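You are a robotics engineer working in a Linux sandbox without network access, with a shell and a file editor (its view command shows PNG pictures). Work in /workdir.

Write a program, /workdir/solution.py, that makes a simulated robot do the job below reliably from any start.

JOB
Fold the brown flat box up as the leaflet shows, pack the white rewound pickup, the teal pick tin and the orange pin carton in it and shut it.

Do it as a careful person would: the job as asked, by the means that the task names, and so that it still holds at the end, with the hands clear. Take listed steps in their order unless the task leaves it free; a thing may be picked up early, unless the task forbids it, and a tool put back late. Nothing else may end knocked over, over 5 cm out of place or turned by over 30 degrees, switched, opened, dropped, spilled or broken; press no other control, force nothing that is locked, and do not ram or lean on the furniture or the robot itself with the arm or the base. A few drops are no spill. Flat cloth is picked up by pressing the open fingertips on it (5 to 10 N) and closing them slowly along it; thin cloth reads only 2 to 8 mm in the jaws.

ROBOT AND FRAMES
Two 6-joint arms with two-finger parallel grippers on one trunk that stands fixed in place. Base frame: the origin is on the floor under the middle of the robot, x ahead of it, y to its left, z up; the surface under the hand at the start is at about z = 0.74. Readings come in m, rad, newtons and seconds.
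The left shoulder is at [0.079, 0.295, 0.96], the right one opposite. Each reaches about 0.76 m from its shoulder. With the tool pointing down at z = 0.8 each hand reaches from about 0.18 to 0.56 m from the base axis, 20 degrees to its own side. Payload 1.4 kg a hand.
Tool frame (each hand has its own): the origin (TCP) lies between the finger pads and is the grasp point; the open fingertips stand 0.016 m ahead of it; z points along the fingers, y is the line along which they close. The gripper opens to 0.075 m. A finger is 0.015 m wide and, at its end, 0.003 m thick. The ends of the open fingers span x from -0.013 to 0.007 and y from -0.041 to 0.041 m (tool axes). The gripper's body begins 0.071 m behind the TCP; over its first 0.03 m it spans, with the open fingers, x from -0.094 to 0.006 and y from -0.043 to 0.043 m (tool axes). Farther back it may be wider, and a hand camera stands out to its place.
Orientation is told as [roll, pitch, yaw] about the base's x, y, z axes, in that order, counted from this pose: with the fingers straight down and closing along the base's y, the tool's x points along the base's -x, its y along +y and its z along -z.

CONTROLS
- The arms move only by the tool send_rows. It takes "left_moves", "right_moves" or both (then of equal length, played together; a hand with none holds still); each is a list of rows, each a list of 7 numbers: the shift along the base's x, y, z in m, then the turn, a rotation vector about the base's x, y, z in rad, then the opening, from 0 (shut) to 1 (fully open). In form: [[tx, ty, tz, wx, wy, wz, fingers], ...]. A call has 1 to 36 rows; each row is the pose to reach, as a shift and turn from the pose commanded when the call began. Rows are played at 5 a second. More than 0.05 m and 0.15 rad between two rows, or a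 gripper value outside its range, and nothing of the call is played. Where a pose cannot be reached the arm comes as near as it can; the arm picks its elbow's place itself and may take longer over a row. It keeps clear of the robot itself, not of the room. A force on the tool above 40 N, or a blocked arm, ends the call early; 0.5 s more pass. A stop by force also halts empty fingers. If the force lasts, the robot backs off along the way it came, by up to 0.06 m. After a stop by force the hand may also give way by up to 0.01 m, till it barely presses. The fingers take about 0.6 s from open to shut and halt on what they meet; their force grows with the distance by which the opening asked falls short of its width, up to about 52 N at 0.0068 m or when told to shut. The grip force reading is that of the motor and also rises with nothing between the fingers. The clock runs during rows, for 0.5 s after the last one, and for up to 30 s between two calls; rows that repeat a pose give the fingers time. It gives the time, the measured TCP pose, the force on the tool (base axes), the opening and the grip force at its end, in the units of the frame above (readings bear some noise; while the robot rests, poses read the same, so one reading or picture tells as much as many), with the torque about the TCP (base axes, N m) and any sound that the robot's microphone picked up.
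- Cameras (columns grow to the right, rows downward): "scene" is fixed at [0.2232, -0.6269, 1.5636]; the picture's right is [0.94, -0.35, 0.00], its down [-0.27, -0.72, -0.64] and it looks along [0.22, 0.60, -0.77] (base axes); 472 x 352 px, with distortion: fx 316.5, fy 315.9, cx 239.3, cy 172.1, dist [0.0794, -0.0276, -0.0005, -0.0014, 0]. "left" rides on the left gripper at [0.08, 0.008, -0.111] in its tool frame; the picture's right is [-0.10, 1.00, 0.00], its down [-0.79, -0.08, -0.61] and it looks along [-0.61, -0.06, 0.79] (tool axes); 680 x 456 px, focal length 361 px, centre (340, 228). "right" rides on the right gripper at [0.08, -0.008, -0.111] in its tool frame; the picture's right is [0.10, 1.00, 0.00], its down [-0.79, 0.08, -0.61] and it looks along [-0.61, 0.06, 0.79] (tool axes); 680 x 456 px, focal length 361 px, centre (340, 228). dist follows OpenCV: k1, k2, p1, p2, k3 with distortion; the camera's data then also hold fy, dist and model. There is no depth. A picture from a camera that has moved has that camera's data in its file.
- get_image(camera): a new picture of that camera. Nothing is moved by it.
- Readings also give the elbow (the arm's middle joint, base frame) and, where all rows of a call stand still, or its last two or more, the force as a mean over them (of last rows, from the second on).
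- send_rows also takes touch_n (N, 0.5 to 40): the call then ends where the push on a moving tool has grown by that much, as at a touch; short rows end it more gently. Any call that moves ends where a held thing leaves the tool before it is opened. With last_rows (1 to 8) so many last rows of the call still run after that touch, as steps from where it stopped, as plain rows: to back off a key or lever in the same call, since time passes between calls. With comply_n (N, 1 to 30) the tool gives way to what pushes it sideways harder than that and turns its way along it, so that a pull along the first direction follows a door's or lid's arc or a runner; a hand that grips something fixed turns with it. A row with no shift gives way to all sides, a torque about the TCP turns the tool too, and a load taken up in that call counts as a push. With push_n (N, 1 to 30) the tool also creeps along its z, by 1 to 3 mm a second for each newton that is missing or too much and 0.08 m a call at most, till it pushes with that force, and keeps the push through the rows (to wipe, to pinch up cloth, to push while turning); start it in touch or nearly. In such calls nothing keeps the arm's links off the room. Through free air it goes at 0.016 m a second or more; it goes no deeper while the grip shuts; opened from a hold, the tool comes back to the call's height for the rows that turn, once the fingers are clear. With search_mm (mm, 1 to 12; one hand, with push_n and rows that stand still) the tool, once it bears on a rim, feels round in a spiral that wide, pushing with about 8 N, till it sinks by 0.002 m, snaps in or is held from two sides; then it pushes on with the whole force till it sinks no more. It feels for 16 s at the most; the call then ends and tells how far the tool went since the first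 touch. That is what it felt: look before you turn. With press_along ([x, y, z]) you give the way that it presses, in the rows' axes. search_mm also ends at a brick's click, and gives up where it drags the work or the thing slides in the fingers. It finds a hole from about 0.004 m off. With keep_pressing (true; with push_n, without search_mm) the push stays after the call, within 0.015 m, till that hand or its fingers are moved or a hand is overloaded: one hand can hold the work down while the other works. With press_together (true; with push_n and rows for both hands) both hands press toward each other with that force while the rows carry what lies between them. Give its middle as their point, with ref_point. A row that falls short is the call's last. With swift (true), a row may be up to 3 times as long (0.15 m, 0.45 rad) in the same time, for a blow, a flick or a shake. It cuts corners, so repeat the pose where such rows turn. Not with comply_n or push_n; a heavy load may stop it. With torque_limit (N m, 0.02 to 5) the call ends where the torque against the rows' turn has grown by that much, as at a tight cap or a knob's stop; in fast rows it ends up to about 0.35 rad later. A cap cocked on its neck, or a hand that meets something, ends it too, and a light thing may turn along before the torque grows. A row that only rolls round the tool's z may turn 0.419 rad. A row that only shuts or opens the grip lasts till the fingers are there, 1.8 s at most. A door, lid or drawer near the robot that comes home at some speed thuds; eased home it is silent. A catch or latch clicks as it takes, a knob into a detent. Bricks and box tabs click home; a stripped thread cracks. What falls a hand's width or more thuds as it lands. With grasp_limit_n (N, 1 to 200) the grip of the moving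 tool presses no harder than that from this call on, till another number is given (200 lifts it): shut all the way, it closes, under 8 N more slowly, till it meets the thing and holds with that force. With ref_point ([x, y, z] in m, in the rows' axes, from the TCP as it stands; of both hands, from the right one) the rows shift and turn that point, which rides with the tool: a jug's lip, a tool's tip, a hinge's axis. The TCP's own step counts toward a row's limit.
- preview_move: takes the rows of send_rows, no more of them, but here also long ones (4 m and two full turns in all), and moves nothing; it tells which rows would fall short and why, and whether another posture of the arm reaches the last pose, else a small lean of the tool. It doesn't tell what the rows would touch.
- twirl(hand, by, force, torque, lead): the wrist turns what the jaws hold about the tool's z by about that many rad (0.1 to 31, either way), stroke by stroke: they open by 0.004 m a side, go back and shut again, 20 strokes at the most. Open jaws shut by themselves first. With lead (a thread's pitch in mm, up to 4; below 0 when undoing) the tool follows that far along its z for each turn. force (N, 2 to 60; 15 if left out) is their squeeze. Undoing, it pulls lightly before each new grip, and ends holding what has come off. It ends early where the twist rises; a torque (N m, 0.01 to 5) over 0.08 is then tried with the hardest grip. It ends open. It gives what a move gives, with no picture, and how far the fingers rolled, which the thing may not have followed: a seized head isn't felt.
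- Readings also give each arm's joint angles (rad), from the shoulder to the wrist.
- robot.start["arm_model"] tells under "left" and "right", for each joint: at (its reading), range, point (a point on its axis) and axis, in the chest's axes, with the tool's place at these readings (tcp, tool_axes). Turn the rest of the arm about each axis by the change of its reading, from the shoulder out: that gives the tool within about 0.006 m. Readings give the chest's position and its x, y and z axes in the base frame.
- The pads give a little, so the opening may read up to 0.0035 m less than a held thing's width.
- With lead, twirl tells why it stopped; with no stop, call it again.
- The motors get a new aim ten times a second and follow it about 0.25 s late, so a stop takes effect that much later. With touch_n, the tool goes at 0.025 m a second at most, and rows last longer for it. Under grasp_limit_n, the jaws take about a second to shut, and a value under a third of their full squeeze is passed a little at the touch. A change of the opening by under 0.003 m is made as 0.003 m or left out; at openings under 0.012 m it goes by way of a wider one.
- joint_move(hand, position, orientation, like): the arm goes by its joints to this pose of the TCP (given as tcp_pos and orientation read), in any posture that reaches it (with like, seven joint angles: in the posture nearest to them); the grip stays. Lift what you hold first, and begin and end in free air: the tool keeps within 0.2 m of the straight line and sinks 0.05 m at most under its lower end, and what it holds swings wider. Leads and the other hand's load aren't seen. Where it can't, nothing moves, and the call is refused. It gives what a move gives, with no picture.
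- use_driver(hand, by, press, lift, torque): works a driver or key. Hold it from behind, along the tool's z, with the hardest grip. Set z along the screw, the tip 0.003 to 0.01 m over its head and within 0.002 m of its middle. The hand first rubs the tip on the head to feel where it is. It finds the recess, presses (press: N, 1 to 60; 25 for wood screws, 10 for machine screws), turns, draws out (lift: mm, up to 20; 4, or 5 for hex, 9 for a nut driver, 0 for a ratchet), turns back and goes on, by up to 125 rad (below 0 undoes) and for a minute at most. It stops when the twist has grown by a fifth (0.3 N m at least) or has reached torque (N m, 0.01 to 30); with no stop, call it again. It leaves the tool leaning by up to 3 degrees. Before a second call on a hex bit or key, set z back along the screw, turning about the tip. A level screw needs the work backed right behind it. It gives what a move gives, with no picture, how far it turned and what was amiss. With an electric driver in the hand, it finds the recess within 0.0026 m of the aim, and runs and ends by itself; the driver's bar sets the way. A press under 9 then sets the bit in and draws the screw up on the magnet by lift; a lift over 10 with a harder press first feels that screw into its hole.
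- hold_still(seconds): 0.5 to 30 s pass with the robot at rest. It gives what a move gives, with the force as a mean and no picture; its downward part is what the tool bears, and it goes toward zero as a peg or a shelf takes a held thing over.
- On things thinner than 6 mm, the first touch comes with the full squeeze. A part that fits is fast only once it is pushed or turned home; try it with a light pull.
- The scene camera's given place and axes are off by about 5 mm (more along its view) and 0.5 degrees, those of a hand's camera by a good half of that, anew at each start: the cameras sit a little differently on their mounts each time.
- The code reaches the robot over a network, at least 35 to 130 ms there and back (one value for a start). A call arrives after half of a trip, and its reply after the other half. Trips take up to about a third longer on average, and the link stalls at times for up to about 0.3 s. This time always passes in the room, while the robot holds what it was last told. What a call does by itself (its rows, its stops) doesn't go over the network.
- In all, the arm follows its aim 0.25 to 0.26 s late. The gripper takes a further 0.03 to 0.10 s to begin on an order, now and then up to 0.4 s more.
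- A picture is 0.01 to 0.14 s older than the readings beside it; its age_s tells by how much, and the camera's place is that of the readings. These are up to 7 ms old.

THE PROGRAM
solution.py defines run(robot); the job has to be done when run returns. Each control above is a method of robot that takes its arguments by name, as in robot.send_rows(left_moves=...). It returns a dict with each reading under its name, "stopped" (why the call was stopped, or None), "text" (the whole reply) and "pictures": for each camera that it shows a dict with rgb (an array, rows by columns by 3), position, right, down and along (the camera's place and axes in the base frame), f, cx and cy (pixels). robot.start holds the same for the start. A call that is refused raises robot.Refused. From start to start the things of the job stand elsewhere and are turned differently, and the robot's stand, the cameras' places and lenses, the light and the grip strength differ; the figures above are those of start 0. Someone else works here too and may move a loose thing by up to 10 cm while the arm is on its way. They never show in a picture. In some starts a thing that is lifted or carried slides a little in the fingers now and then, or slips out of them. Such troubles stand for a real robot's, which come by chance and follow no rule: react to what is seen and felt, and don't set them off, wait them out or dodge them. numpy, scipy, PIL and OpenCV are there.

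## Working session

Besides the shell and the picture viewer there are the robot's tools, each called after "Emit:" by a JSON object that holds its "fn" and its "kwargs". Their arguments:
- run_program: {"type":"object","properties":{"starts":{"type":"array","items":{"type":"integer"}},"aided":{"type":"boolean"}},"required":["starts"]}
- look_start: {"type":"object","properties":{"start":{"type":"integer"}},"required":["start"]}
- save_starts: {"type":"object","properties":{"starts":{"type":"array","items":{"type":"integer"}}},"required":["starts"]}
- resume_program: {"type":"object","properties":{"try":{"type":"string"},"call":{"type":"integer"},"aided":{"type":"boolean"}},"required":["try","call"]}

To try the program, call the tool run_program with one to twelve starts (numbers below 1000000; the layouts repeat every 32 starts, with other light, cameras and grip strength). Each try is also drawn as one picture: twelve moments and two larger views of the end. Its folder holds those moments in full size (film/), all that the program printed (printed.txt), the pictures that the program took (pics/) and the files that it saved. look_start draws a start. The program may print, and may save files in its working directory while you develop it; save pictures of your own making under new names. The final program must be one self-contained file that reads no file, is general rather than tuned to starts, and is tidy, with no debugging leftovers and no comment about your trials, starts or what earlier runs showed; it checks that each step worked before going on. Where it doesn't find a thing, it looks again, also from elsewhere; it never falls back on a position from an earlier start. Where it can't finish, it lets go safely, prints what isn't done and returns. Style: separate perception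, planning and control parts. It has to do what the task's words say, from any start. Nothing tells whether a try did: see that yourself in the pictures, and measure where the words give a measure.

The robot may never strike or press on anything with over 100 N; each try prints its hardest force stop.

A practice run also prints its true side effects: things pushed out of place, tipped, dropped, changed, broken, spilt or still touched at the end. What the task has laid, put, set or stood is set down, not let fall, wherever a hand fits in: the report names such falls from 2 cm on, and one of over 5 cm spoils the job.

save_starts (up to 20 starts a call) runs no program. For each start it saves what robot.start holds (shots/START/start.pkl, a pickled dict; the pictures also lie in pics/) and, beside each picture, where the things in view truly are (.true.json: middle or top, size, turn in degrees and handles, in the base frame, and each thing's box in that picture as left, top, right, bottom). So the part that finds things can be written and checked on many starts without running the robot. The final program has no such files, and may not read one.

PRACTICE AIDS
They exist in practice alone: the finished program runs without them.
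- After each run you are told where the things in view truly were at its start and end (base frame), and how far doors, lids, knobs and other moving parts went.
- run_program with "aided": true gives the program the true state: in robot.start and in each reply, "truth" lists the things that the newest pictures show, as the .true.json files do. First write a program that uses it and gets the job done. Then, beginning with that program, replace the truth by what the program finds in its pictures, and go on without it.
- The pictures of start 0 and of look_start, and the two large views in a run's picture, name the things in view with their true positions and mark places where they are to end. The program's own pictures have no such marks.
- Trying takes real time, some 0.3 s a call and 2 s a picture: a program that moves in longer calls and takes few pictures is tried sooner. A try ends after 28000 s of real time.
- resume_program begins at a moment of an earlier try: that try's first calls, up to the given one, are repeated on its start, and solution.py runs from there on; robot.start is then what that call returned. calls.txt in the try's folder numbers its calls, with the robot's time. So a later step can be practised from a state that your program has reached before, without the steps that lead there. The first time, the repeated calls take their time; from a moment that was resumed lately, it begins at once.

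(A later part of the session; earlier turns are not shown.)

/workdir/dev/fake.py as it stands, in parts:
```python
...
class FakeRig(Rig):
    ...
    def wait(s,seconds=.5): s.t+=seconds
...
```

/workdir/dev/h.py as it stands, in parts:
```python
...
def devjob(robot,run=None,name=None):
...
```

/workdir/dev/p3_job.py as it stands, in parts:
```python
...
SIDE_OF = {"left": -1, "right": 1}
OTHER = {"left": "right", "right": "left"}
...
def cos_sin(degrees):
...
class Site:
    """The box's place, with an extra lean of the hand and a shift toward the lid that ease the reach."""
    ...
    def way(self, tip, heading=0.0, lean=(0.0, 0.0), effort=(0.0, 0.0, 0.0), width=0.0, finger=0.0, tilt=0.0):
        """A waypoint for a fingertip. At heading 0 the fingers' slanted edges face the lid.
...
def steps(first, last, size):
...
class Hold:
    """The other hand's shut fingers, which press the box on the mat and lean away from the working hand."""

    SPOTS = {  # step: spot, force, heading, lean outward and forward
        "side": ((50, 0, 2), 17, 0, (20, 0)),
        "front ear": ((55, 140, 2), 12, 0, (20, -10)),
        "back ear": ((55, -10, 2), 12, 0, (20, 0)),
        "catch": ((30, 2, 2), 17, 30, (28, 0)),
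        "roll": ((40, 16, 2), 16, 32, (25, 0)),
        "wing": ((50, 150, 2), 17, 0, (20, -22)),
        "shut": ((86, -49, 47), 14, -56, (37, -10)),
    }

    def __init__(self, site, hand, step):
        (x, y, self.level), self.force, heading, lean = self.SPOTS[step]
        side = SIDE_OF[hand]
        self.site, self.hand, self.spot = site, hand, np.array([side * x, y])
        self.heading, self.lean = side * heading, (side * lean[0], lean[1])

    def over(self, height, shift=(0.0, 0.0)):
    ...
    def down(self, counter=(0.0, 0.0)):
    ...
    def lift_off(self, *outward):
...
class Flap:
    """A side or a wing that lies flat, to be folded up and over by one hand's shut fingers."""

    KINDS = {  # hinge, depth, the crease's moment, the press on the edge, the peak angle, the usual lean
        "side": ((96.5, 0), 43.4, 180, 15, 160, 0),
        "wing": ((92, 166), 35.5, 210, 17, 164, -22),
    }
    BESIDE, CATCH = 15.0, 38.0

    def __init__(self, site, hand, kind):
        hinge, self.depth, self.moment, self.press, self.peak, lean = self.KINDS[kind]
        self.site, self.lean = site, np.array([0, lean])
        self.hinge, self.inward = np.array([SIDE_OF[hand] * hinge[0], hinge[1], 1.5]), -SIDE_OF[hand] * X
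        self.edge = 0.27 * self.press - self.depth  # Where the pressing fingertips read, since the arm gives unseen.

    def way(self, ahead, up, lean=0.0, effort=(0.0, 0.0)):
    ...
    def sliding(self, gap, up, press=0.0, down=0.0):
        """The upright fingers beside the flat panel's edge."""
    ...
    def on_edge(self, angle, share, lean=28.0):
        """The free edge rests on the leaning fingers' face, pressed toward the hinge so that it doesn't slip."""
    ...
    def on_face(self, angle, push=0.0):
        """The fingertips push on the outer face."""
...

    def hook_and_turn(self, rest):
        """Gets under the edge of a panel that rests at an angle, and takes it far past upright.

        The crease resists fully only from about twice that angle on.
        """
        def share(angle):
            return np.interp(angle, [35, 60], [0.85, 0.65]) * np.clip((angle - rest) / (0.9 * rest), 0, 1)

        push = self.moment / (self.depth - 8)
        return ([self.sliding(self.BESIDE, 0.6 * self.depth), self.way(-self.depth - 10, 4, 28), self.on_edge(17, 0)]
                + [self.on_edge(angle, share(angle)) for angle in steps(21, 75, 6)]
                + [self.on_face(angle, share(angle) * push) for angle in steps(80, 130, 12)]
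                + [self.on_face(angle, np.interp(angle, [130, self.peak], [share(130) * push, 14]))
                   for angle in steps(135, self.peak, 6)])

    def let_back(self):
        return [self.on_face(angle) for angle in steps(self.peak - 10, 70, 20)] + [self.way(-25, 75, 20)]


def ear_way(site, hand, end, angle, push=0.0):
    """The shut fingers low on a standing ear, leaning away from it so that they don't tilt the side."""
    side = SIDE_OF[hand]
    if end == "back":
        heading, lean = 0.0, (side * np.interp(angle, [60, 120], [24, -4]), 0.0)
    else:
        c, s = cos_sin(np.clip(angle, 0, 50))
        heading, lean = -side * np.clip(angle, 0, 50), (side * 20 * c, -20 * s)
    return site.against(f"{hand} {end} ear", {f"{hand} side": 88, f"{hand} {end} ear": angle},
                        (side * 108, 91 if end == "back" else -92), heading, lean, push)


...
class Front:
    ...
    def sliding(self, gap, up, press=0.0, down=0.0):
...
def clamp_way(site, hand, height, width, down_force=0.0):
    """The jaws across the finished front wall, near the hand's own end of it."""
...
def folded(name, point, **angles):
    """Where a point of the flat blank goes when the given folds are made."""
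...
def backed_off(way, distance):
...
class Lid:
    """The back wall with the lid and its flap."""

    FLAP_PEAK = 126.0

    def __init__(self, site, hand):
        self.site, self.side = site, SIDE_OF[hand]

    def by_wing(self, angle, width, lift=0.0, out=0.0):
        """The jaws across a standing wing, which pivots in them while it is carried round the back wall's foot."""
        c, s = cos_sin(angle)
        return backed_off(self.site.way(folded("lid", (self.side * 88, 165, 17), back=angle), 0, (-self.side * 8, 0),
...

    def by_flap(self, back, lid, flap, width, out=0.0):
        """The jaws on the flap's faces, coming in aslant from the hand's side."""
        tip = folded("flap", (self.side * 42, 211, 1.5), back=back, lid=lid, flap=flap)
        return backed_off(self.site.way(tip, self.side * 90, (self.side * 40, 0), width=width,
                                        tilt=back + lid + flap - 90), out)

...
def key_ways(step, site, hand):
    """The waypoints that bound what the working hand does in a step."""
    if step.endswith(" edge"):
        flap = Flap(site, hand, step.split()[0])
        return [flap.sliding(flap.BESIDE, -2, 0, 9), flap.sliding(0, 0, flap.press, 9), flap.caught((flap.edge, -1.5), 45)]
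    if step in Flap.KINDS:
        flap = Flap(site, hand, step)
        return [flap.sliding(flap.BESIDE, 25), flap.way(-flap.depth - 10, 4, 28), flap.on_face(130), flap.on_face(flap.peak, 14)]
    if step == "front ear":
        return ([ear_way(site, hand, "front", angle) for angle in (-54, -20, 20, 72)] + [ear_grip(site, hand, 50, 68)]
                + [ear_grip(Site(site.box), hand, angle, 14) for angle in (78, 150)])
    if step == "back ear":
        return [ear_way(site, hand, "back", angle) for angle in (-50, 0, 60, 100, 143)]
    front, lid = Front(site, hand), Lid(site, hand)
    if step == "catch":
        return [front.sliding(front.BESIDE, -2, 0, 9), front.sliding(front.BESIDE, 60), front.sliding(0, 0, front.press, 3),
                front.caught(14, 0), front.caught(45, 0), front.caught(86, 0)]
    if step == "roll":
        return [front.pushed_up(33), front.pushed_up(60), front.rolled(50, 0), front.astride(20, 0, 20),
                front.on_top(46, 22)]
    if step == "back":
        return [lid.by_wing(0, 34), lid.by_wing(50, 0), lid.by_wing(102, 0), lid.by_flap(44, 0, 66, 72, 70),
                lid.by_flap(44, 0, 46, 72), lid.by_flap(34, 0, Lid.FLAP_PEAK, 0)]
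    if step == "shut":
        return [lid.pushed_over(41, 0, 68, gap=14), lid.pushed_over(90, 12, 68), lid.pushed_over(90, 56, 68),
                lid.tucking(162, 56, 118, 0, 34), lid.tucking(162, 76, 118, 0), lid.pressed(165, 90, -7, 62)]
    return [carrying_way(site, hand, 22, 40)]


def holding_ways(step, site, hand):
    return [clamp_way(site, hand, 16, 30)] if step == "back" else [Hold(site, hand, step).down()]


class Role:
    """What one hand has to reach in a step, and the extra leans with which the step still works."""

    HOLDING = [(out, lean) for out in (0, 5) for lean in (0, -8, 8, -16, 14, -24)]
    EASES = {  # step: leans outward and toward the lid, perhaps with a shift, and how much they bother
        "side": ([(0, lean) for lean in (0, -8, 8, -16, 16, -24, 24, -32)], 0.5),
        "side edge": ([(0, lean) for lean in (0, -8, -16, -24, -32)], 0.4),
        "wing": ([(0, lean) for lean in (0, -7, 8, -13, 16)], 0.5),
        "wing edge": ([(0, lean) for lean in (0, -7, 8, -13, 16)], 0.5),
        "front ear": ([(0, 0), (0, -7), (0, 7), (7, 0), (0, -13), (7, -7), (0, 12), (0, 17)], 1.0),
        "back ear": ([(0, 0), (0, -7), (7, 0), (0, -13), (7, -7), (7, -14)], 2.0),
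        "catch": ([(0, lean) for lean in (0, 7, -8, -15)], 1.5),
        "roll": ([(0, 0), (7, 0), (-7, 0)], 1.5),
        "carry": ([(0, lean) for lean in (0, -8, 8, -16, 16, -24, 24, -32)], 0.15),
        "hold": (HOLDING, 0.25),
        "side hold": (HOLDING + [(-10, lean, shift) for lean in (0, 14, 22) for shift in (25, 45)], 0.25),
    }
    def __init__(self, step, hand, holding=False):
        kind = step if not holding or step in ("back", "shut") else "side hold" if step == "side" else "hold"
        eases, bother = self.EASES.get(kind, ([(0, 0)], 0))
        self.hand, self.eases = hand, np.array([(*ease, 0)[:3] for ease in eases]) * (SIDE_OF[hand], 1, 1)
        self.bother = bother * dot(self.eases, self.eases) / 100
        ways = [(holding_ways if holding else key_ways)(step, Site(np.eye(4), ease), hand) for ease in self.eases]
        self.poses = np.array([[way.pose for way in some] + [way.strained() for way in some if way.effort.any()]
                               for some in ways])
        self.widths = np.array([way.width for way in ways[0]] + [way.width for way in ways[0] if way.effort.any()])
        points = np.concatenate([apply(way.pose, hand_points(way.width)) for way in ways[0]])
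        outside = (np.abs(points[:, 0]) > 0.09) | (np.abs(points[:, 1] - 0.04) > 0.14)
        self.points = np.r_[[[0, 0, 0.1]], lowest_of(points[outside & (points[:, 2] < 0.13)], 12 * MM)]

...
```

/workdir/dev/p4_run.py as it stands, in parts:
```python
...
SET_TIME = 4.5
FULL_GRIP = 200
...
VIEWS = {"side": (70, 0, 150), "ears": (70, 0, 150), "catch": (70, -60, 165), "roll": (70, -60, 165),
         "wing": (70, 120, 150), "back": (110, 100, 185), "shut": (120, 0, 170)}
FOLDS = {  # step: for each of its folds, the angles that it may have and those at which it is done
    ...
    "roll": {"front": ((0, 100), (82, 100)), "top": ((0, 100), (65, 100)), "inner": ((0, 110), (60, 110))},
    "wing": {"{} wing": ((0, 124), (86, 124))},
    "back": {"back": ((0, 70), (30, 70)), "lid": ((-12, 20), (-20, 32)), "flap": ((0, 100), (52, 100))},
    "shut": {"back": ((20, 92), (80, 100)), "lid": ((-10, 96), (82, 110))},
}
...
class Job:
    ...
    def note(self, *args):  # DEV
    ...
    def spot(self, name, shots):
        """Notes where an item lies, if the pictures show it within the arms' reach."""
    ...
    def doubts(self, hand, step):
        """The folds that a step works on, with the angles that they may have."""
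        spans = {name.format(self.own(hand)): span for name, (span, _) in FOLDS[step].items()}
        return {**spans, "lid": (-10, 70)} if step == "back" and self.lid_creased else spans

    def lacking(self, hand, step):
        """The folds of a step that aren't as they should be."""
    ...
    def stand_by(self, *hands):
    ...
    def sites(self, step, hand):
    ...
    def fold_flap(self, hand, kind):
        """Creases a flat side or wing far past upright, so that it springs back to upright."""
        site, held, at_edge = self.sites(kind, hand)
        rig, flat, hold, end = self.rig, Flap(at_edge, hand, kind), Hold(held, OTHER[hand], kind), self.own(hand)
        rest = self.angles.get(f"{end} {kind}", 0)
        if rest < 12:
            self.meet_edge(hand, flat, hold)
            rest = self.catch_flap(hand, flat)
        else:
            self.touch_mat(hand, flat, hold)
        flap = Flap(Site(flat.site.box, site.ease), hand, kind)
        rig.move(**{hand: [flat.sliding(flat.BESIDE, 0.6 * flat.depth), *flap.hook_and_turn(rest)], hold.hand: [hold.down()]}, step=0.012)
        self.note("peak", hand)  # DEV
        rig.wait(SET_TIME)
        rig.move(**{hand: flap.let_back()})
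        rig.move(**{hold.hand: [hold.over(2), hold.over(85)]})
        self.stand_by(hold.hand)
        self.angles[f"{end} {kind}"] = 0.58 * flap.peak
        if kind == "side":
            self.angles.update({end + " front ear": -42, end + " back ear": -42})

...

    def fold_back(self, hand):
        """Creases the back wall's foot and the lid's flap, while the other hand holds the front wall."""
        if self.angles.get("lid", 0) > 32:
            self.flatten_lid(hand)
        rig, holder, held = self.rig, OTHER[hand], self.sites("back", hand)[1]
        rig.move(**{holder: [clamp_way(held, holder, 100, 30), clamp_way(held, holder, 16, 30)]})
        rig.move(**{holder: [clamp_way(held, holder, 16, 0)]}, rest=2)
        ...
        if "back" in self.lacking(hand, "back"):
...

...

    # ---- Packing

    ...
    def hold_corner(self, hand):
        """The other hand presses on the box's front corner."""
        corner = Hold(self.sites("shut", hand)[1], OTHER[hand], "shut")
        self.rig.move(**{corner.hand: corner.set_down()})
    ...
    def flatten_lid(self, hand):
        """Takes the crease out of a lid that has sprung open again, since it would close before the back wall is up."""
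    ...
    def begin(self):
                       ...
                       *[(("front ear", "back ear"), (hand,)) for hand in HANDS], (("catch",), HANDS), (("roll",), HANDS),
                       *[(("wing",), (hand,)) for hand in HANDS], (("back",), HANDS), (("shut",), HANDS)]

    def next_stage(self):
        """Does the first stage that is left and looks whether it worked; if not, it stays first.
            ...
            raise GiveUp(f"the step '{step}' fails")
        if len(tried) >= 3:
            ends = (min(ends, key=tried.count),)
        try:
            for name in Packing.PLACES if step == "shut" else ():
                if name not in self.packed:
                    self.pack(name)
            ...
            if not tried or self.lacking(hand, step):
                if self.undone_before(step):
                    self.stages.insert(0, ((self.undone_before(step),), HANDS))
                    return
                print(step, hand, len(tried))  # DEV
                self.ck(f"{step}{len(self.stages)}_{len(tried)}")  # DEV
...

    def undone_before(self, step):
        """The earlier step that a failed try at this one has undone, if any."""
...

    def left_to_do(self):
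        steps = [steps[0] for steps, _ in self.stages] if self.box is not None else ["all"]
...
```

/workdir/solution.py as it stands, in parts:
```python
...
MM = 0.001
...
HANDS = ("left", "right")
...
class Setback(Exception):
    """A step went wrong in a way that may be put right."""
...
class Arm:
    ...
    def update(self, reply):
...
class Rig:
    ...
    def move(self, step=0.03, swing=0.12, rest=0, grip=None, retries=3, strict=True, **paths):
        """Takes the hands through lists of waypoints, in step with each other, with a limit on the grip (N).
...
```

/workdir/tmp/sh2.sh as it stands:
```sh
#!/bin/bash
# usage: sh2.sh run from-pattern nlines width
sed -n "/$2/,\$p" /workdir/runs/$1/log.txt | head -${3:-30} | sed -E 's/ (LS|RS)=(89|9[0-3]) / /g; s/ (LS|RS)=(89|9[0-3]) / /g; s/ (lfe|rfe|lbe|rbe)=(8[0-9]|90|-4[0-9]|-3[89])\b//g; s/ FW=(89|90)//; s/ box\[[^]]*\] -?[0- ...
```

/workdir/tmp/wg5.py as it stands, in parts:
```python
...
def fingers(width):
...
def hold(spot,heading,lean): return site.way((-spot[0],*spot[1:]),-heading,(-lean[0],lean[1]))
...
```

```bash
cd /workdir; python3 - <<'E'
import re
p='dev/p3_job.py'; s=open(p).read()
s=s.replace('''        "wing": ((50, 150, 2), 17, 0, (20, -22)),
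        "shut": ((86, -49, 47), 14, -56, (37, -10)),
''','''        "lip": ((50, 150, 2), 17, 0, (20, -22)),
        "wing": ((86, -49, 47), 14, -56, (37, -10)),
        "shut": ((86, -49, 47), 14, -56, (37, -10)),
''')
s=s.replace('''    """A side or a wing that lies flat, to be folded up and over by one hand's shut fingers."""

    KINDS = {  # hinge, depth, the crease's moment, the press on the edge, the peak angle, the usual lean
        "side": ((96.5, 0), 43.4, 180, 15, 160, 0),
        "wing": ((92, 166), 35.5, 210, 17, 164, -22),
    }
''','''    """A panel that lies flat, to be lifted by one hand's shut fingers.

    A side is folded up and over. A wing is only bent up to a lip, since the flat lid offers no other hold.
    """

    KINDS = {  # panel, hinge, depth, the crease's moment, the press on the edge, the peak angle, the usual lean
        "side": ("side", (96.5, 0), 43.4, 180, 15, 160, 0),
        "lip": ("wing", (92, 166), 35.5, 210, 17, 75, -22),
    }
''')
s=s.replace('''        hinge, self.depth, self.moment, self.press, self.peak, lean = self.KINDS[kind]
''','''        self.name, hinge, self.depth, self.moment, self.press, self.peak, lean = self.KINDS[kind]
''')
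old=s[s.index('    def hook_and_turn(self, rest):'):s.index('def ear_way(')]
new='''    def hook_and_turn(self, rest):
        """Gets under the edge of a panel that rests at an angle, and takes it to its peak.

        The crease resists fully only from about twice that angle on.
        """
        def share(angle):
            return np.interp(angle, [35, 60], [0.85, 0.65]) * np.clip((angle - rest) / (0.9 * rest), 0, 1)

        push = self.moment / (self.depth - 8)
        ways = [self.sliding(self.BESIDE, 0.6 * self.depth), self.way(-self.depth - 10, 4, 28), self.on_edge(17, 0)]
        ways += [self.on_edge(angle, share(angle)) for angle in steps(21, 75, 6)]
        if self.peak > 130:
            ways += [self.on_face(angle, share(angle) * push) for angle in steps(80, 130, 12)]
            ways += [self.on_face(angle, np.interp(angle, [130, self.peak], [share(130) * push, 14]))
                     for angle in steps(135, self.peak, 6)]
        return ways

    def let_back(self):
        if self.peak > 130:
            return [self.on_face(angle) for angle in steps(self.peak - 10, 70, 20)] + [self.way(-25, 75, 20)]
        return [self.on_edge(55, 0), self.on_edge(35, 0), self.way(-self.depth - 10, 15, 28), self.way(-self.depth - 10, 75, 20)]


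'''
s=s.replace(old,new)
old=s[s.index('    FLAP_PEAK = 126.0'):s.index('    def by_flap(')]
new='''    FLAP_PEAK, WING_PEAK, LIP_HOLD = 126.0, 158.0, 58.0

    def __init__(self, site, hand):
        self.site, self.side, self.wing = site, SIDE_OF[hand], hand + " wing"

    def on_wing(self, back, wing, spot=(29, 175)):
        """Where a spot of the wing is, given by its distance from the crease and its place along it."""
        return folded(self.wing, (self.side * (92 + spot[0]), spot[1], 1.5), back=back, **{self.wing: wing})

    def across_wing(self, tip, back, wing, aslant, width, effort, outer=False):
        """The jaws across a wing. At aslant 0 the fingers point down along its crease, at 90 toward it."""
        c, s = cos_sin(wing)
        return self.site.way(tip, self.side * (90 - wing), (self.side * aslant * c, -aslant * s), effort, width,
                             -self.side * width / 2 * outer, back - 90)

    def by_lip(self, back, wing, width, lift=0.0, out=0.0):
        """The jaws on a wing that stands off the lid. It pivots in them while it is carried round the back wall's foot."""
        c, s = cos_sin(back)
        return backed_off(self.across_wing(self.on_wing(back, wing, (19, 165)), back, max(wing, self.LIP_HOLD),
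                                           110 - 0.6 * back, width, (0, -lift * s, lift * c)), out)

    def behind_wing(self, back, wing, width, push=0.0, gap=0.0):
        """The outer finger behind a wing in the air, with the hand held as for the upright lid."""
        c, s = cos_sin(wing)
        tip = self.on_wing(back, wing) + (1.5 + gap + 12 * c * cos_sin(back)[0]) * np.array([self.side * s, c, 0])
        return self.across_wing(tip, 90, wing, 37, width, (0, -push, 0), outer=True)

    def twisting(self, wing, back=90.0, width=0.0, out=0.0):
        """The jaws on the wing's faces, near its free edge, so that a finger still fits between it and the lid."""
        share = np.clip((back - 60) / 30, 0, 1)
        return backed_off(self.across_wing(self.on_wing(back, wing), back, wing, 37 + 90 - back, width,
                                           (0, -2.5 * share, -3 * share)), out)

'''
s=s.replace(old,new)
old=s[s.index('    if step == "back":\n        return [lid.by_wing'):s.index('    if step == "shut":\n        return [lid.pushed_over')]
new='''    if step == "back":
        return [lid.by_lip(0, 42, 32), lid.by_lip(50, 58, 0), lid.by_lip(102, 58, 0)]
    if step == "wing":
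        return [lid.behind_wing(46, 0, 60, gap=14), lid.twisting(0), lid.twisting(80), lid.twisting(Lid.WING_PEAK),
                lid.twisting(95, 62)]
    if step == "flap":
        return [lid.by_flap(52, 0, 58, 72, 70), lid.by_flap(52, 0, 38, 72), lid.by_flap(36, 0, Lid.FLAP_PEAK, 0)]
'''
s=s.replace(old,new)
s=s.replace('''if step == "back" else [Hold(site, hand, step).down()]''','''if step in ("back", "flap") else [Hold(site, hand, step).down()]''')
s=s.replace('''        "wing": ([(0, lean) for lean in (0, -7, 8, -13, 16)], 0.5),
        "wing edge": (''','''        "lip": ([(0, lean) for lean in (0, -7, 8, -13, 16)], 0.5),
        "lip edge": (''')
s=s.replace('''step in ("back", "shut") else "side hold"''','''step in ("back", "wing", "flap", "shut") else "side hold"''')
open(p,'w').write(s)

p='dev/p4_run.py'; s=open(p).read()
s=s.replace('''         "wing": (70, 120, 150), "back": (110, 100, 185), "shut": (120, 0, 170)}''','''         "lip": (70, 120, 150), "back": (110, 100, 185), "wing": (80, 110, 200), "flap": (110, 100, 185),
         "shut": (120, 0, 170)}''')
s=s.replace('''    "wing": {"{} wing": ((0, 124), (86, 124))},
    "back": {"back": ((0, 70), (30, 70)), "lid": ((-12, 20), (-20, 32)), "flap": ((0, 100), (52, 100))},
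''','''    "lip": {"{} wing": ((0, 100), (28, 124))},
    "back": {"back": ((0, 70), (30, 70)), "lid": ((-12, 20), (-20, 32))},
    "wing": {"back": ((0, 70), (0, 90)), "lid": ((-12, 20), (-20, 32)), "{} wing": ((0, 124), (86, 124))},
    "flap": {"back": ((0, 70), (26, 70)), "lid": ((-12, 20), (-20, 32)), "flap": ((-20, 100), (52, 100))},
''')
s=s.replace('''if step == "back" and self.lid_creased else spans''','''if step in ("back", "flap") and self.lid_creased else spans''')
s=s.replace('''        """Creases a flat side or wing far past upright, so that it springs back to upright."""''','''        """Creases a flat side or wing far past the angle at which it is to stay, since it springs back."""''')
s=s.replace('''        rest = self.angles.get(f"{end} {kind}", 0)''','''        rest = self.angles.get(f"{end} {flat.name}", 0)''')
s=s.replace('''        self.angles[f"{end} {kind}"] = 0.58 * flap.peak''','''        self.angles[f"{end} {flap.name}"] = 0.58 * flap.peak''')
old=s[s.index('    def fold_back(self, hand):'):s.index('    # ---- Packing')]
new='''    def clamp_front(self, hand):
        """The other hand takes hold of the front wall. Gives its way out again."""
        rig, holder, site = self.rig, OTHER[hand], Site(self.box)
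        rig.move(**{holder: [clamp_way(site, holder, 100, 30), clamp_way(site, holder, 16, 30)]})
        rig.move(**{holder: [clamp_way(site, holder, 16, 0)]}, rest=2)
        rig.move(**{holder: [clamp_way(site, holder, 16, 0, 8)]})
        return {holder: [clamp_way(site, holder, 16, width) for width in (0, 30, 30)] + [clamp_way(site, holder, 100, 30)]}

    def raise_back(self, hand):
        """Creases the back wall's foot by taking the lid past upright by a wing."""
        if self.angles.get("lid", 0) > 32:
            self.flatten_lid(hand)
        rig, lid, unclamp = self.rig, Lid(Site(self.box), hand), self.clamp_front(hand)
        first, rest = self.angles.get("back", 0), self.angles[lid.wing]
        wing = max(rest, lid.LIP_HOLD)
        rig.move(**{hand: [lid.by_lip(first, rest, 32, out=80), lid.by_lip(first, rest, 32)]})
        self.note("astride", hand)  # DEV
        rig.move(**{hand: [lid.by_lip(first, wing, 0)]}, rest=3, grip=14)
        self.note("lip held", hand)  # DEV
        if rig.arms[hand].width < 0.8 * MM:
            raise Setback("the jaws missed the wing")
        rig.move(**{hand: [lid.by_lip(angle, wing, 0, 3) for angle in steps(first + 6, 102, 6)]})
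        self.note("up", hand)  # DEV
        rig.wait(SET_TIME)
        rig.move(**{hand: [lid.by_lip(angle, wing, 0) for angle in steps(95, 62, 8)]})
        rig.move(**{hand: [lid.by_lip(62, wing, 30, out=out) for out in (0, 0, 60)]}, grip=FULL_GRIP)
        self.note("let go", hand)  # DEV
        rig.move(**unclamp)
        self.stand_by(OTHER[hand])
        self.angles.update(back=46, lid=22 * self.lid_creased)

    def twist_wing(self, hand):
        """Stands the lid up by a wing, and creases that far past square between the jaws."""
        rig, lid, corner = self.rig, Lid(Site(self.box), hand), self.hold_corner(hand)
        back, first = self.angles["back"] + 0.6 * self.angles["lid"], self.angles.get(lid.wing, 0)
        start = lid.behind_wing(back, first, 60, gap=14)
        rig.move(**{hand: [backed_off(start, 70), start]})
        self.note("behind", hand, corner.hand)  # DEV
        rig.move(**{hand: [lid.behind_wing(angle, first, 60, np.interp(angle, [back, 90], [0, 2.5]))
                           for angle in steps(back, 90, 7)], corner.hand: [corner.down(), corner.down(), corner.down((0, 2))]})
        self.note("upright", hand, corner.hand)  # DEV
        rig.move(**{hand: [lid.behind_wing(90, first, width, 2.5) for width in (40, 20, 10, 0)]}, rest=3, grip=25)
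        self.note("wing held", hand, corner.hand)  # DEV
        if rig.arms[hand].width < 0.8 * MM:
            raise Setback("the jaws missed the wing")
        for a, b in ((first, 80), (90, 130), (138, 146), (152, lid.WING_PEAK)):  # TMP
            rig.move(**{hand: [lid.twisting(angle) for angle in steps(a, b, 7)]})  # TMP
            self.note(f"twisted {b}", hand, corner.hand)  # TMP
        rig.wait(SET_TIME + 2)
        rig.move(**{hand: [lid.twisting(angle) for angle in steps(150, 95, 12)] + [lid.twisting(95, angle) for angle in (80, 70, 62)],
                    corner.hand: [corner.down((0, 2))] * 7 + [corner.down()]})
        self.note("lowered", hand, corner.hand)  # DEV
        rig.move(**{hand: [lid.twisting(95, 62, 24, out) for out in (0, 0, 60)]}, grip=FULL_GRIP)
        rig.move(**{corner.hand: corner.lift_off(10, 50)})
        self.note("let go", hand)  # DEV
        self.stand_by(corner.hand)
        self.angles.update({"back": 52, lid.wing: 0.6 * lid.WING_PEAK})

    def crease_flap(self, hand):
        rig, lid, unclamp = self.rig, Lid(Site(self.box), hand), self.clamp_front(hand)
        back, bend, peak = self.angles["back"], self.angles["lid"], lid.FLAP_PEAK
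        upright, rest = 90 - back - bend, 0.57 * peak
        rig.move(**{hand: [lid.by_flap(back, bend, upright + 20, 72, 70), lid.by_flap(back, bend, upright, 72, 45),
                           lid.by_flap(back, bend, upright, 72)]})
        rig.move(**{hand: [lid.by_flap(back, bend, upright, 0)]}, rest=4)
        self.note("pinched", hand)  # DEV
        if rig.arms[hand].width < 0.8 * MM:
            raise Setback("the jaws missed the flap")
        rig.move(**{hand: [lid.by_flap(np.interp(angle, [upright, peak], [back, min(back - 10, 36)]), bend, angle, 0)
                           for angle in steps(upright + 10, peak, 10)]})
        self.note("peak", hand)  # DEV
        rig.wait(3)
        rig.move(**{hand: [lid.by_flap(back, bend, rest, width) for width in (0, 20, 20)] + [lid.by_flap(back, bend, rest, 20, 60)]})
        self.note("flap", hand)  # DEV
        rig.move(**unclamp)
        self.stand_by(OTHER[hand])
        self.angles.update(back=back - 4, flap=rest)

'''
s=s.replace(old,new)
s=s.replace('''        corner = Hold(self.sites("shut", hand)[1], OTHER[hand], "shut")''','''        corner = Hold(Site(self.box), OTHER[hand], "shut")''')
s=s.replace('''                       *[(("wing",), (hand,)) for hand in HANDS], (("back",), HANDS), (("shut",), HANDS)]''','''                       (("lip",), HANDS), (("back",), HANDS), *[(("wing",), (hand,)) for hand in HANDS],
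                       (("flap",), HANDS), (("shut",), HANDS)]''')
s=s.replace('''        if len(tried) >= 3:
            ends = (min(ends, key=tried.count),)
''','''        if len(tried) >= 3:
            ends = (min(ends, key=tried.count),)
        elif step == "back":
            ends = tuple(end for end in ends if not self.lacking(end, "lip")) or ends
''')
s=s.replace('''                if self.undone_before(step):
                    self.stages.insert(0, ((self.undone_before(step),), HANDS))
                    return
''','''                earlier = self.undone_before(step, hand)
                if earlier:
                    self.stages[:0] = earlier
                    return
''')
old=s[s.index('    def undone_before(self, step):'):s.index('    def left_to_do(self):')]
new='''    def undone_before(self, step, hand):
        """The earlier stages that a failed try at this step has undone."""
        front, back, lid = (self.angles.get(name, 0) for name in ("front", "back", "lid"))
        if step == "roll" and front < 28:
            return [(("catch",), HANDS)]
        if step == "back" and self.lacking(hand, "lip"):
            return [(("lip",), (hand,))]
        if step in ("wing", "flap", "shut") and back < 75 and (back < 26 or lid > 32):
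            return [(("back",), HANDS)] + [(("flap",), HANDS)] * (step == "shut")
        return []

    ACTIONS = {"side": lambda job, hand: job.fold_flap(hand, "side"), "ears": turn_ears, "catch": lift_front,
               "roll": roll_front, "lip": lambda job, hand: job.fold_flap(hand, "lip"), "back": raise_back,
               "wing": twist_wing, "flap": crease_flap, "shut": shut}

'''
s=s.replace(old,new)
open(p,'w').write(s)
E
cat > tmp/sol_res2.py <<'E'
import sys; sys.path.insert(0,'/workdir/dev')
from h import *
import p4_run
RUN,CK,N='096_start46','wing4_0',4
@main
def run(robot):
    j=devjob(robot,RUN,CK)
    j.stages=[(("lip",), HANDS), (("back",), HANDS), *[(("wing",), (hand,)) for hand in HANDS],(("flap",), HANDS), (("shut",), HANDS)]
    j.tried=defaultdict(list); n=len(j.stages)
    while j.stages and len(j.stages)>n-N and max(map(len,[[],*j.tried.values()]))<2: j.next_stage()
    print('DONE')
E
cp tmp/sol_res2.py solution.py; grep wing runs/096_start{40,46,52,56}/cks.txt; cd dev; time python3 fake.py 14 
```

```text
runs/096_start40/cks.txt:wing4_0 186
runs/096_start40/cks.txt:wing4_1 201
runs/096_start40/cks.txt:wing3_0 213
runs/096_start46/cks.txt:wing4_0 184
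runs/096_start46/cks.txt:wing3_0 199
runs/096_start52/cks.txt:wing4_0 184
runs/096_start52/cks.txt:wing3_0 200
runs/096_start52/cks.txt:wing3_1 213
runs/096_start52/cks.txt:wing3_2 227
runs/096_start52/cks.txt:wing3_3 242
runs/096_start52/cks.txt:wing3_4 253
runs/096_start52/cks.txt:wing3_5 266
runs/096_start52/cks.txt:wing3_6 280
runs/096_start56/cks.txt:wing4_0 182
runs/096_start56/cks.txt:wing3_0 198
runs/096_start56/cks.txt:wing3_1 211
runs/096_start56/cks.txt:wing3_2 224
14 724 >l(400,-53,-90) touch/r{lbody: 7} back/l{rbody: 7} back/r{lbody: 7} rolled/l{rbody: 6, hands: 3} r130/l{rbody: 8, hands: 1} >l(387,-6,-100) behind/l{lsl: -8, TURN: -1} >l(386,-19,-87) gripped/l{lbody: 0} view wing/r{lbody: 1} peak/l{lbody: 1} flap/l{lbody: 2} upright/l{lbody: 7}
real	1m37.062s
user	1m33.339s
sys	0m2.334s
```

Emit:
{"fn": "resume_program", "kwargs": {"try": "096_start46", "call": 184, "aided": true}}

```text
start 46: the program ran to its end; ended at 805 s after 86 calls; force stops 0; side effects: none; picture: runs/100_start46/film.png
truly, at the start (base frame, m): brown flat box middle [0.489, -0.052, 0.741], turned 83.0 degrees; white rewound pickup middle [0.452, 0.113, 0.749], turned 16.0 degrees; brown flat box inside top [0.487, -0.052, 0.743], turned 83.0 degrees; teal pick tin middle [0.526, -0.282, 0.748], turned -173.0 degrees; orange pin carton middle [0.336, -0.343, 0.748], turned -140.0 degrees; brown flat box right lid wing middle [0.348, 0.072, 0.741], turned to 0.0 degrees (shut 90.0, open 0.0); brown flat box lid flap middle [0.27, -0.027, 0.741], turned to 0.0 degrees (shut 90.0, open 0.0); brown flat box lid middle [0.338, -0.035, 0.741], turned to -0.0 degrees (shut 90.0, open 0.0); brown flat box left lid wing middle [0.324, -0.141, 0.741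], turned to 0.0 degrees (shut 90.0, open 0.0); brown flat box left back ear middle [0.398, -0.16, 0.741], turned to 0.0 degrees (shut 90.0, open 0.0); brown flat box right back ear middle [0.425, 0.074, 0.741], turned to 0.0 degrees (shut 90.0, open 0.0); brown flat box back wall middle [0.411, -0.043, 0.741], turned to -0.0 degrees (shut 90.0, open 0.0); brown flat box left side middle [0.475, -0.169, 0.741], turned to 0.0 degrees (shut 90.0, open 0.0); small valve middle [0.408, -0.429, 0.778], turned -90.0 degrees; brown flat box right side middle [0.502, 0.065, 0.741], turned to 0.0 degrees (shut 90.0, open 0.0); small valve middle [0.47, -0.429, 0.778], turned -90.0 degrees
truly, at the end (base frame, m): brown flat box middle [0.363, -0.028, 0.741], turned -103.0 degrees; white rewound pickup middle [0.452, 0.113, 0.749], turned 16.0 degrees; brown flat box inside top [0.364, -0.029, 0.743], turned -103.0 degrees; teal pick tin middle [0.533, -0.283, 0.748], turned 176.0 degrees; orange pin carton middle [0.353, -0.356, 0.748], turned -170.0 degrees; brown flat box right side middle [0.341, -0.122, 0.763], turned to 91.8 degrees (shut 90.0, open 0.0); brown flat box right front ear middle [0.295, -0.083, 0.762], turned to 89.6 degrees (shut 90.0, open 0.0); brown flat box left lid wing middle [0.503, 0.045, 0.817], turned to 40.6 degrees (shut 90.0, open 0.0); brown flat box right lid wing middle [0.46, -0.162, 0.81], turned to 0.4 degrees (shut 90.0, open 0.0); brown flat box right back ear middle [0.399, -0.111, 0.762], turned to 87.9 degrees (shut 90.0, open 0.0); brown flat box left side middle [0.385, 0.065, 0.763], turned to 90.2 degrees (shut 90.0, open 0.0); brown flat box left back ear middle [0.433, 0.029, 0.763], turned to 86.4 degrees (shut 90.0, open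 0.0); brown flat box wall top middle [0.311, -0.016, 0.785], turned to 87.4 degrees (shut 90.0, open 0.0); brown flat box inner wall middle [0.314, -0.017, 0.764], turned to 91.6 degrees (shut 90.0, open 0.0); brown flat box front wall middle [0.308, -0.015, 0.763], turned to 89.3 degrees (shut 90.0, open 0.0); brown flat box lid middle [0.484, -0.057, 0.808], turned to 0.4 degrees (shut 90.0, open 0.0)
truly, parts that move: brown flat box right lid wing turns from 90 (shut) to 0 (open) degrees: 0 at the start, 0 to 0.4 on the way, 0.4 at the end; brown flat box lid flap turns from 90 (shut) to 0 (open) degrees: 0 at the start, 0 to 0.2 on the way, 0.2 at the end; brown flat box lid turns from 90 (shut) to 0 (open) degrees: -0 at the start, -0.1 to 7.7 on the way, 0.4 at the end; brown flat box left lid wing turns from 90 (shut) to 0 (open) degrees: 0 at the start, 0 to 73.8 on the way, 40.6 at the end; brown flat box left back ear turns from 90 (shut) to 0 (open) degrees: 0 at the start, -75.9 to 148.3 on the way, 86.4 at the end; brown flat box right back ear turns from 90 (shut) to 0 (open) degrees: 0 at the start, -73.6 to 148.1 on the way, 87.9 at the end; brown flat box back wall turns from 90 (shut) to 0 (open) degrees: -0 at the start, -0.9 to 45.9 on the way, 44.2 at the end; brown flat box left side turns from 90 (shut) to 0 (open) degrees: 0 at the start, 0 to 159.9 on the way, 90.2 at the end
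DONE
```

```bash
cd /workdir; tmp/sh2.sh 100_start46 "peak" 60 210
```

```text
[204] 608s peak: IW=91 lw=73 |l [-101.0,167.4,20.6] P[5.7,0.3,-0.7] w0
  [210] fit lip l n234 s0.98 d[-1.0,0.9,-0.3] 0.2 lw?=40/41
  [213] fit back l n239 s0.99 d[-0.2,1.5,-0.1] 0.2 
back left 0
[217] 640s astride: top=88 IW=93 lw=41 |l [-105.7,165.0,14.6] P[1.0,0.7,-0.8] w33
[218] 641s lip held: top=88 IW=93 lw=46 |l [-103.1,164.8,15.2] P[-1.1,-1.0,2.0] w12
[219] 646s up: top=88 IW=92 lid=7 lw=60 box[364,-54,742] -90 t1 |l [-104.4,18.3,103.1] P[0.9,-2.4,-2.2] w3
[222] 654s let go: top=88 IW=92 BW=46 lw=41 |l [-129.9,58.6,143.8] P[-1.4,-1.9,2.4] w30
  [226] fit back l n219 s1.00 d[1.3,-0.3,-0.5] -0.8 BW?=45/46 lid?=1/1
carry left [360. -31.] -103.0
  [229] fit side l n175 s0.92 d[1.0,0.2,0.8] 0.2 
[231] 690s gripped: top=87 IW=92 BW=46 lid=1 lw=41 |l [-96.2,8.4,22.4] P[0.3,0.0,-1.4] w2
[232] 692s drawn: top=87 IW=92 BW=46 lid=1 lw=41 |l [-119.5,26.9,22.0] P[0.2,-0.4,0.8] w2
  [237] fit wing l n202 s0.92 d[0.4,1.0,-0.4] 0.0 
wing left 0
[238] 705s held: top=87 IW=92 BW=45 lw=41 |r [85.1,-49.5,47.0] P[4.0,-0.6,-11.8] w0
[239] 708s behind: top=87 IW=92 lw=41 |l [-108.7,118.9,98.8] P[-0.7,-1.2,1.5] w60 |r [86.5,-49.2,45.1] P[4.7,-1.1,-10.4] w0
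[240] 710s upright: top=87 IW=92 lw=48 |l [-96.7,12.2,118.8] P[1.3,-0.7,-1.6] w60 |r [87.0,-46.9,45.4] P[0.3,1.0,-14.5] w0
[241] 712s wing held: top=87 IW=92 BW=44 lw=41 |l [-113.6,28.2,115.8] P[-0.4,-0.7,0.9] w15 |r [87.0,-46.8,45.4] P[0.4,1.0,-14.5] w0
[242] 714s twisted 80: top=87 IW=92 BW=44 lw=41 |l [-99.9,12.8,108.8] P[0.1,-0.4,0.1] w0 |r [87.0,-46.8,45.4] P[0.4,1.0,-14.5] w0
[243] 717s twisted 130: top=87 IW=92 lw=41 |l [-74.1,21.8,112.4] P[-0.2,-0.1,-0.3] w0 |r [87.0,-46.7,45.4] P[0.7,0.8,-14.1] w0
[244] 718s twisted 146: top=87 IW=92 lw=41 |l [-68.0,28.0,113.1] P[-0.0,-0.1,-0.2] w0 |r [87.0,-46.6,45.4] P[0.8,0.9,-14.0] w0
[245] 719s twisted 158.0: top=87 IW=92 BW=44 lw=41 |l [-65.0,33.5,114.2] P[0.6,-1.2,1.9] w0 |r [87.1,-46.6,45.4] P[0.3,0.9,-14.5] w0
[247] 730s lowered: top=87 IW=92 lw=41 |l [-87.5,83.4,118.9] P[0.3,-0.0,-0.6] w0 |r [87.1,-47.4,45.0] P[2.2,-1.2,-12.7] w0
[249] 734s let go: top=87 IW=92 lw=41 |l [-81.9,49.7,165.4] P[0.2,-0.9,0.6] w24
  [252] fit wing l n212 s0.94 d[3.9,-2.8,-1.0] 0.2 BW?=43/44 lid?=2/0 lw?=41/41
wing: not yet as it should be: left wing
  [255] fit wing l n211 s0.95 d[1.0,-0.6,-0.7] -0.2 BW?=42/44 lid?=2/0 lw?=41/41
wing left 1
[256] 770s held: top=87 IW=92 BW=44 lw=41 |r [88.3,-46.5,45.0] P[-4.6,-0.8,-18.3] w0
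[257] 773s behind: top=87 IW=92 lw=41 |l [-107.5,121.6,97.4] P[-0.4,-0.3,0.4] w60 |r [89.6,-44.8,43.8] P[-5.5,-1.3,-18.6] w0
[258] 775s upright: top=87 IW=92 lid=6 lw=51 |l [-96.9,14.1,116.9] P[0.4,-3.3,2.2] w60 |r [90.1,-43.7,43.5] P[-6.8,0.3,-19.9] w0
[259] 778s wing held: top=87 IW=92 lid=5 lw=59 |l [-116.1,31.7,115.0] P[-0.1,-2.0,2.1] w13 |r [90.0,-43.6,43.5] P[-6.2,0.3,-19.4] w0
[260] 780s twisted 80: top=87 IW=92 BW=44 lw=41 |l [-100.6,13.2,109.2] P[0.1,-0.4,0.0] w0 |r [89.9,-43.6,43.5] P[-5.6,0.3,-18.9] w0
[261] 782s twisted 130: top=87 IW=92 lw=41 |l [-75.0,21.8,112.0] P[-0.2,0.4,-0.4] w0 |r [89.9,-43.5,43.5] P[-5.5,0.3,-18.8] w0
[262] 784s twisted 146: top=87 IW=92 lw=41 |l [-68.6,27.5,113.1] P[0.1,-0.4,0.6] w0 |r [89.8,-43.6,43.5] P[-5.0,0.2,-18.3] w0
[263] 785s twisted 158.0: top=87 IW=92 BW=44 lw=41 |l [-64.0,33.1,113.4] P[0.3,-0.6,1.1] w0 |r [89.8,-43.6,43.5] P[-5.0,0.2,-18.3] w0
[265] 796s lowered: top=87 IW=92 lw=41 |l [-88.3,84.8,118.1] P[0.2,-0.9,0.7] w0 |r [89.3,-44.6,43.5] P[-2.0,-1.8,-15.5] w0
[267] 800s let go: top=87 IW=92 lw=41 |l [-83.9,49.1,165.0] P[-0.0,-1.8,1.9] w24
  [270] fit wing l n210 s0.95 d[-6.8,1.8,-0.9] -0.4 BW?=42/44 lid?=2/0 lw?=41/41
wing: not yet as it should be: left wing
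DONE
```

```bash
cd /workdir; python3 - <<'E'
p='dev/p3_job.py'; s=open(p).read()
old=s[s.index('    def behind_wing('):s.index('    def by_flap(')]
new='''    def behind_wing(self, back, width, push=0.0, gap=0.0):
        """The outer finger behind a flat wing in the air, with the hand held as for the upright lid."""
        tip = self.on_wing(back, 0) + (1.5 + gap + 12 * cos_sin(back)[0]) * Y
        return self.across_wing(tip, 90, 0, 37, width, (0, -push, 0), outer=True)

    def twisting(self, back, wing, width=0.0, out=0.0):
        """The jaws on the wing's faces, near its free edge, so that a finger still fits between it and the lid."""
        share = np.clip((back - 60) / 30, 0, 1)
        return backed_off(self.across_wing(self.on_wing(back, wing), back, wing, 37 + 0.25 * (90 - back), width,
                                           (0, -2.5 * share, -3 * share)), out)

'''
s=s.replace(old,new)
s=s.replace('''        return [lid.behind_wing(46, 0, 60, gap=14), lid.twisting(0), lid.twisting(80), lid.twisting(Lid.WING_PEAK),
                lid.twisting(95, 62)]''','''        return [backed_off(lid.behind_wing(46, 60, gap=14), out) for out in (0, 50)] + [
            lid.twisting(back, wing) for back, wing in ((46, 50), (90, 0), (90, 80), (90, Lid.WING_PEAK), (62, 95))]''')
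open(p,'w').write(s)
p='dev/p4_run.py'; s=open(p).read()
old=s[s.index('    def twist_wing(self, hand):'):s.index('    def crease_flap(')]
new='''    def take_wing(self, hand, lid, corner):
        """Gets a wing between the jaws and the lid upright. Gives the angle at which the wing is held.

        A flat wing is pushed up from behind first, since the wrist can't take on its slope.
        """
        rig, back, rest = self.rig, self.angles["back"] + 0.6 * self.angles["lid"], self.angles.get(lid.wing, 0)
        bracing = {corner.hand: [corner.down(), corner.down(), corner.down((0, 2))]}
        if rest < 24:
            wing, start = 0.0, lid.behind_wing(back, 60, gap=14)
            rig.move(**{hand: [backed_off(start, 50), start]})
            self.note("behind", hand, corner.hand)  # DEV
            rig.move(**{hand: [lid.behind_wing(angle, 60, np.interp(angle, [back, 90], [0, 2.5]))
                               for angle in steps(back, 90, 7)]}, **bracing)
            self.note("upright", hand, corner.hand)  # DEV
            rig.move(**{hand: [lid.behind_wing(90, width, 2.5) for width in steps(50, 0, 10)]}, rest=6, grip=25)
        else:
            wing = max(rest, 50)
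            rig.move(**{hand: [lid.twisting(back, wing, 40, out) for out in (50, 0)]})
            self.note("astride", hand, corner.hand)  # DEV
            rig.move(**{hand: [lid.twisting(back, wing)]}, rest=6, grip=25)
            self.note("pinched", hand, corner.hand)  # DEV
            rig.move(**{hand: [lid.twisting(angle, wing) for angle in steps(back, 90, 7)]}, **bracing)
        self.note("wing held", hand, corner.hand)  # DEV
        if rig.arms[hand].width < 0.8 * MM:
            raise Setback("the jaws missed the wing")
        return wing

    def twist_wing(self, hand):
        """Creases a wing of the upright lid far past square."""
        rig, lid, corner = self.rig, Lid(Site(self.box), hand), self.hold_corner(hand)
        first = self.take_wing(hand, lid, corner)
        for a, b in ((first, 80), (90, 130), (138, 146), (152, lid.WING_PEAK)):  # TMP
            rig.move(**{hand: [lid.twisting(90, angle) for angle in steps(a, b, 7)]})  # TMP
            self.note(f"twisted {b}", hand, corner.hand)  # TMP
        rig.wait(SET_TIME + 2)
        rig.move(**{hand: [lid.twisting(90, angle) for angle in steps(150, 95, 12)] + [lid.twisting(angle, 95) for angle in (80, 70, 62)],
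                    corner.hand: [corner.down((0, 2))] * 7 + [corner.down()]})
        self.note("lowered", hand, corner.hand)  # DEV
        rig.move(**{hand: [lid.twisting(62, 95, 24, out) for out in (0, 0, 60)]}, grip=FULL_GRIP)
        rig.move(**{corner.hand: corner.lift_off(10, 50)})
        self.note("let go", hand)  # DEV
        self.stand_by(corner.hand)
        self.angles.update({"back": 52, lid.wing: 0.6 * lid.WING_PEAK})

'''
s=s.replace(old,new)
s=s.replace('''        rig.move(**{hand: [lid.by_lip(first, wing, 0)]}, rest=3, grip=14)''','''        rig.move(**{hand: [lid.by_lip(first, wing, 0)]}, rest=6, grip=14)''')
open(p,'w').write(s)
E
cat runs/100_start46/cks.txt; cat > tmp/sol_res.py <<'E'
import sys; sys.path.insert(0,'/workdir/dev')
from h import *
import p4_run
RUN,CK,N='100_start46','wing4_0',3
@main
def run(robot):
    j=devjob(robot,RUN,CK); n=len(j.stages); t0={k:len(v) for k,v in j.tried.items()}
    while j.stages and len(j.stages)>n-N and all(len(v)-t0.get(k,0)<2 for k,v in j.tried.items()): j.next_stage()
    print('DONE')
E
cp tmp/sol_res.py solution.py
```

```text
lip6_0 195
back5_0 213
wing4_0 237
wing4_1 255
```

Emit:
{"fn": "resume_program", "kwargs": {"try": "100_start46", "call": 237, "aided": true}}

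```text
start 46: the program ran to its end; ended at 917 s after 67 calls; force stops 0; side effects: none; picture: runs/101_start46/film.png
truly, at the start (base frame, m): brown flat box middle [0.489, -0.052, 0.741], turned 83.0 degrees; white rewound pickup middle [0.452, 0.113, 0.749], turned 16.0 degrees; brown flat box inside top [0.487, -0.052, 0.743], turned 83.0 degrees; teal pick tin middle [0.526, -0.282, 0.748], turned -173.0 degrees; orange pin carton middle [0.336, -0.343, 0.748], turned -140.0 degrees; brown flat box right lid wing middle [0.348, 0.072, 0.741], turned to 0.0 degrees (shut 90.0, open 0.0); brown flat box lid flap middle [0.27, -0.027, 0.741], turned to 0.0 degrees (shut 90.0, open 0.0); brown flat box lid middle [0.338, -0.035, 0.741], turned to -0.0 degrees (shut 90.0, open 0.0); brown flat box left lid wing middle [0.324, -0.141, 0.741], turned to 0.0 degrees (shut 90.0, open 0.0); brown flat box left back ear middle [0.398, -0.16, 0.741], turned to 0.0 degrees (shut 90.0, open 0.0); brown flat box right back ear middle [0.425, 0.074, 0.741], turned to 0.0 degrees (shut 90.0, open 0.0); brown flat box back wall middle [0.411, -0.043, 0.741], turned to -0.0 degrees (shut 90.0, open 0.0); brown flat box left side middle [0.475, -0.169, 0.741], turned to 0.0 degrees (shut 90.0, open 0.0); small valve middle [0.408, -0.429, 0.778], turned -90.0 degrees; brown flat box right side middle [0.502, 0.065, 0.741], turned to 0.0 degrees (shut 90.0, open 0.0); small valve middle [0.47, -0.429, 0.778], turned -90.0 degrees
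truly, at the end (base frame, m): brown flat box middle [0.337, -0.021, 0.741], turned -85.0 degrees; white rewound pickup middle [0.452, 0.113, 0.749], turned 16.0 degrees; brown flat box inside top [0.339, -0.021, 0.743], turned -85.0 degrees; teal pick tin middle [0.533, -0.283, 0.748], turned 176.0 degrees; orange pin carton middle [0.353, -0.356, 0.748], turned -170.0 degrees; brown flat box left lid wing middle [0.449, 0.082, 0.815], turned to 89.0 degrees (shut 90.0, open 0.0); brown flat box right side middle [0.346, -0.117, 0.763], turned to 89.0 degrees (shut 90.0, open 0.0); brown flat box lid flap middle [0.498, -0.006, 0.851], turned to 72.9 degrees (shut 90.0, open 0.0); brown flat box right front ear middle [0.29, -0.095, 0.763], turned to 89.5 degrees (shut 90.0, open 0.0); brown flat box lid middle [0.466, -0.009, 0.802], turned to 0.7 degrees (shut 90.0, open 0.0); brown flat box right back ear middle [0.399, -0.088, 0.763], turned to 84.8 degrees (shut 90.0, open 0.0); brown flat box right lid wing middle [0.466, -0.101, 0.815], turned to 89.9 degrees (shut 90.0, open 0.0); brown flat box left back ear middle [0.384, 0.055, 0.762], turned to 87.7 degrees (shut 90.0, open 0.0); brown flat box left side middle [0.328, 0.074, 0.763], turned to 91.8 degrees (shut 90.0, open 0.0); brown flat box back wall middle [0.41, -0.014, 0.755], turned to 39.2 degrees (shut 90.0, open 0.0); brown flat box wall top middle [0.284, -0.026, 0.785], turned to 86.5 degrees (shut 90.0, open 0.0)
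truly, parts that move: brown flat box right lid wing turns from 90 (shut) to 0 (open) degrees: 0 at the start, -2.1 to 152.1 on the way, 89.9 at the end; brown flat box lid flap turns from 90 (shut) to 0 (open) degrees: 0 at the start, -14.4 to 128.2 on the way, 72.9 at the end; brown flat box lid turns from 90 (shut) to 0 (open) degrees: -0 at the start, -0.7 to 7.7 on the way, 0.7 at the end; brown flat box left lid wing turns from 90 (shut) to 0 (open) degrees: 0 at the start, 0 to 152.4 on the way, 89 at the end; brown flat box left back ear turns from 90 (shut) to 0 (open) degrees: 0 at the start, 0 to 90 on the way, 87.7 at the end; brown flat box right back ear turns from 90 (shut) to 0 (open) degrees: 0 at the start, 0 to 90 on the way, 84.8 at the end; brown flat box back wall turns from 90 (shut) to 0 (open) degrees: -0 at the start, -0.1 to 83.4 on the way, 39.2 at the end; brown flat box left side turns from 90 (shut) to 0 (open) degrees: 0 at the start, 0 to 91.8 on the way, 91.8 at the end
DONE
```

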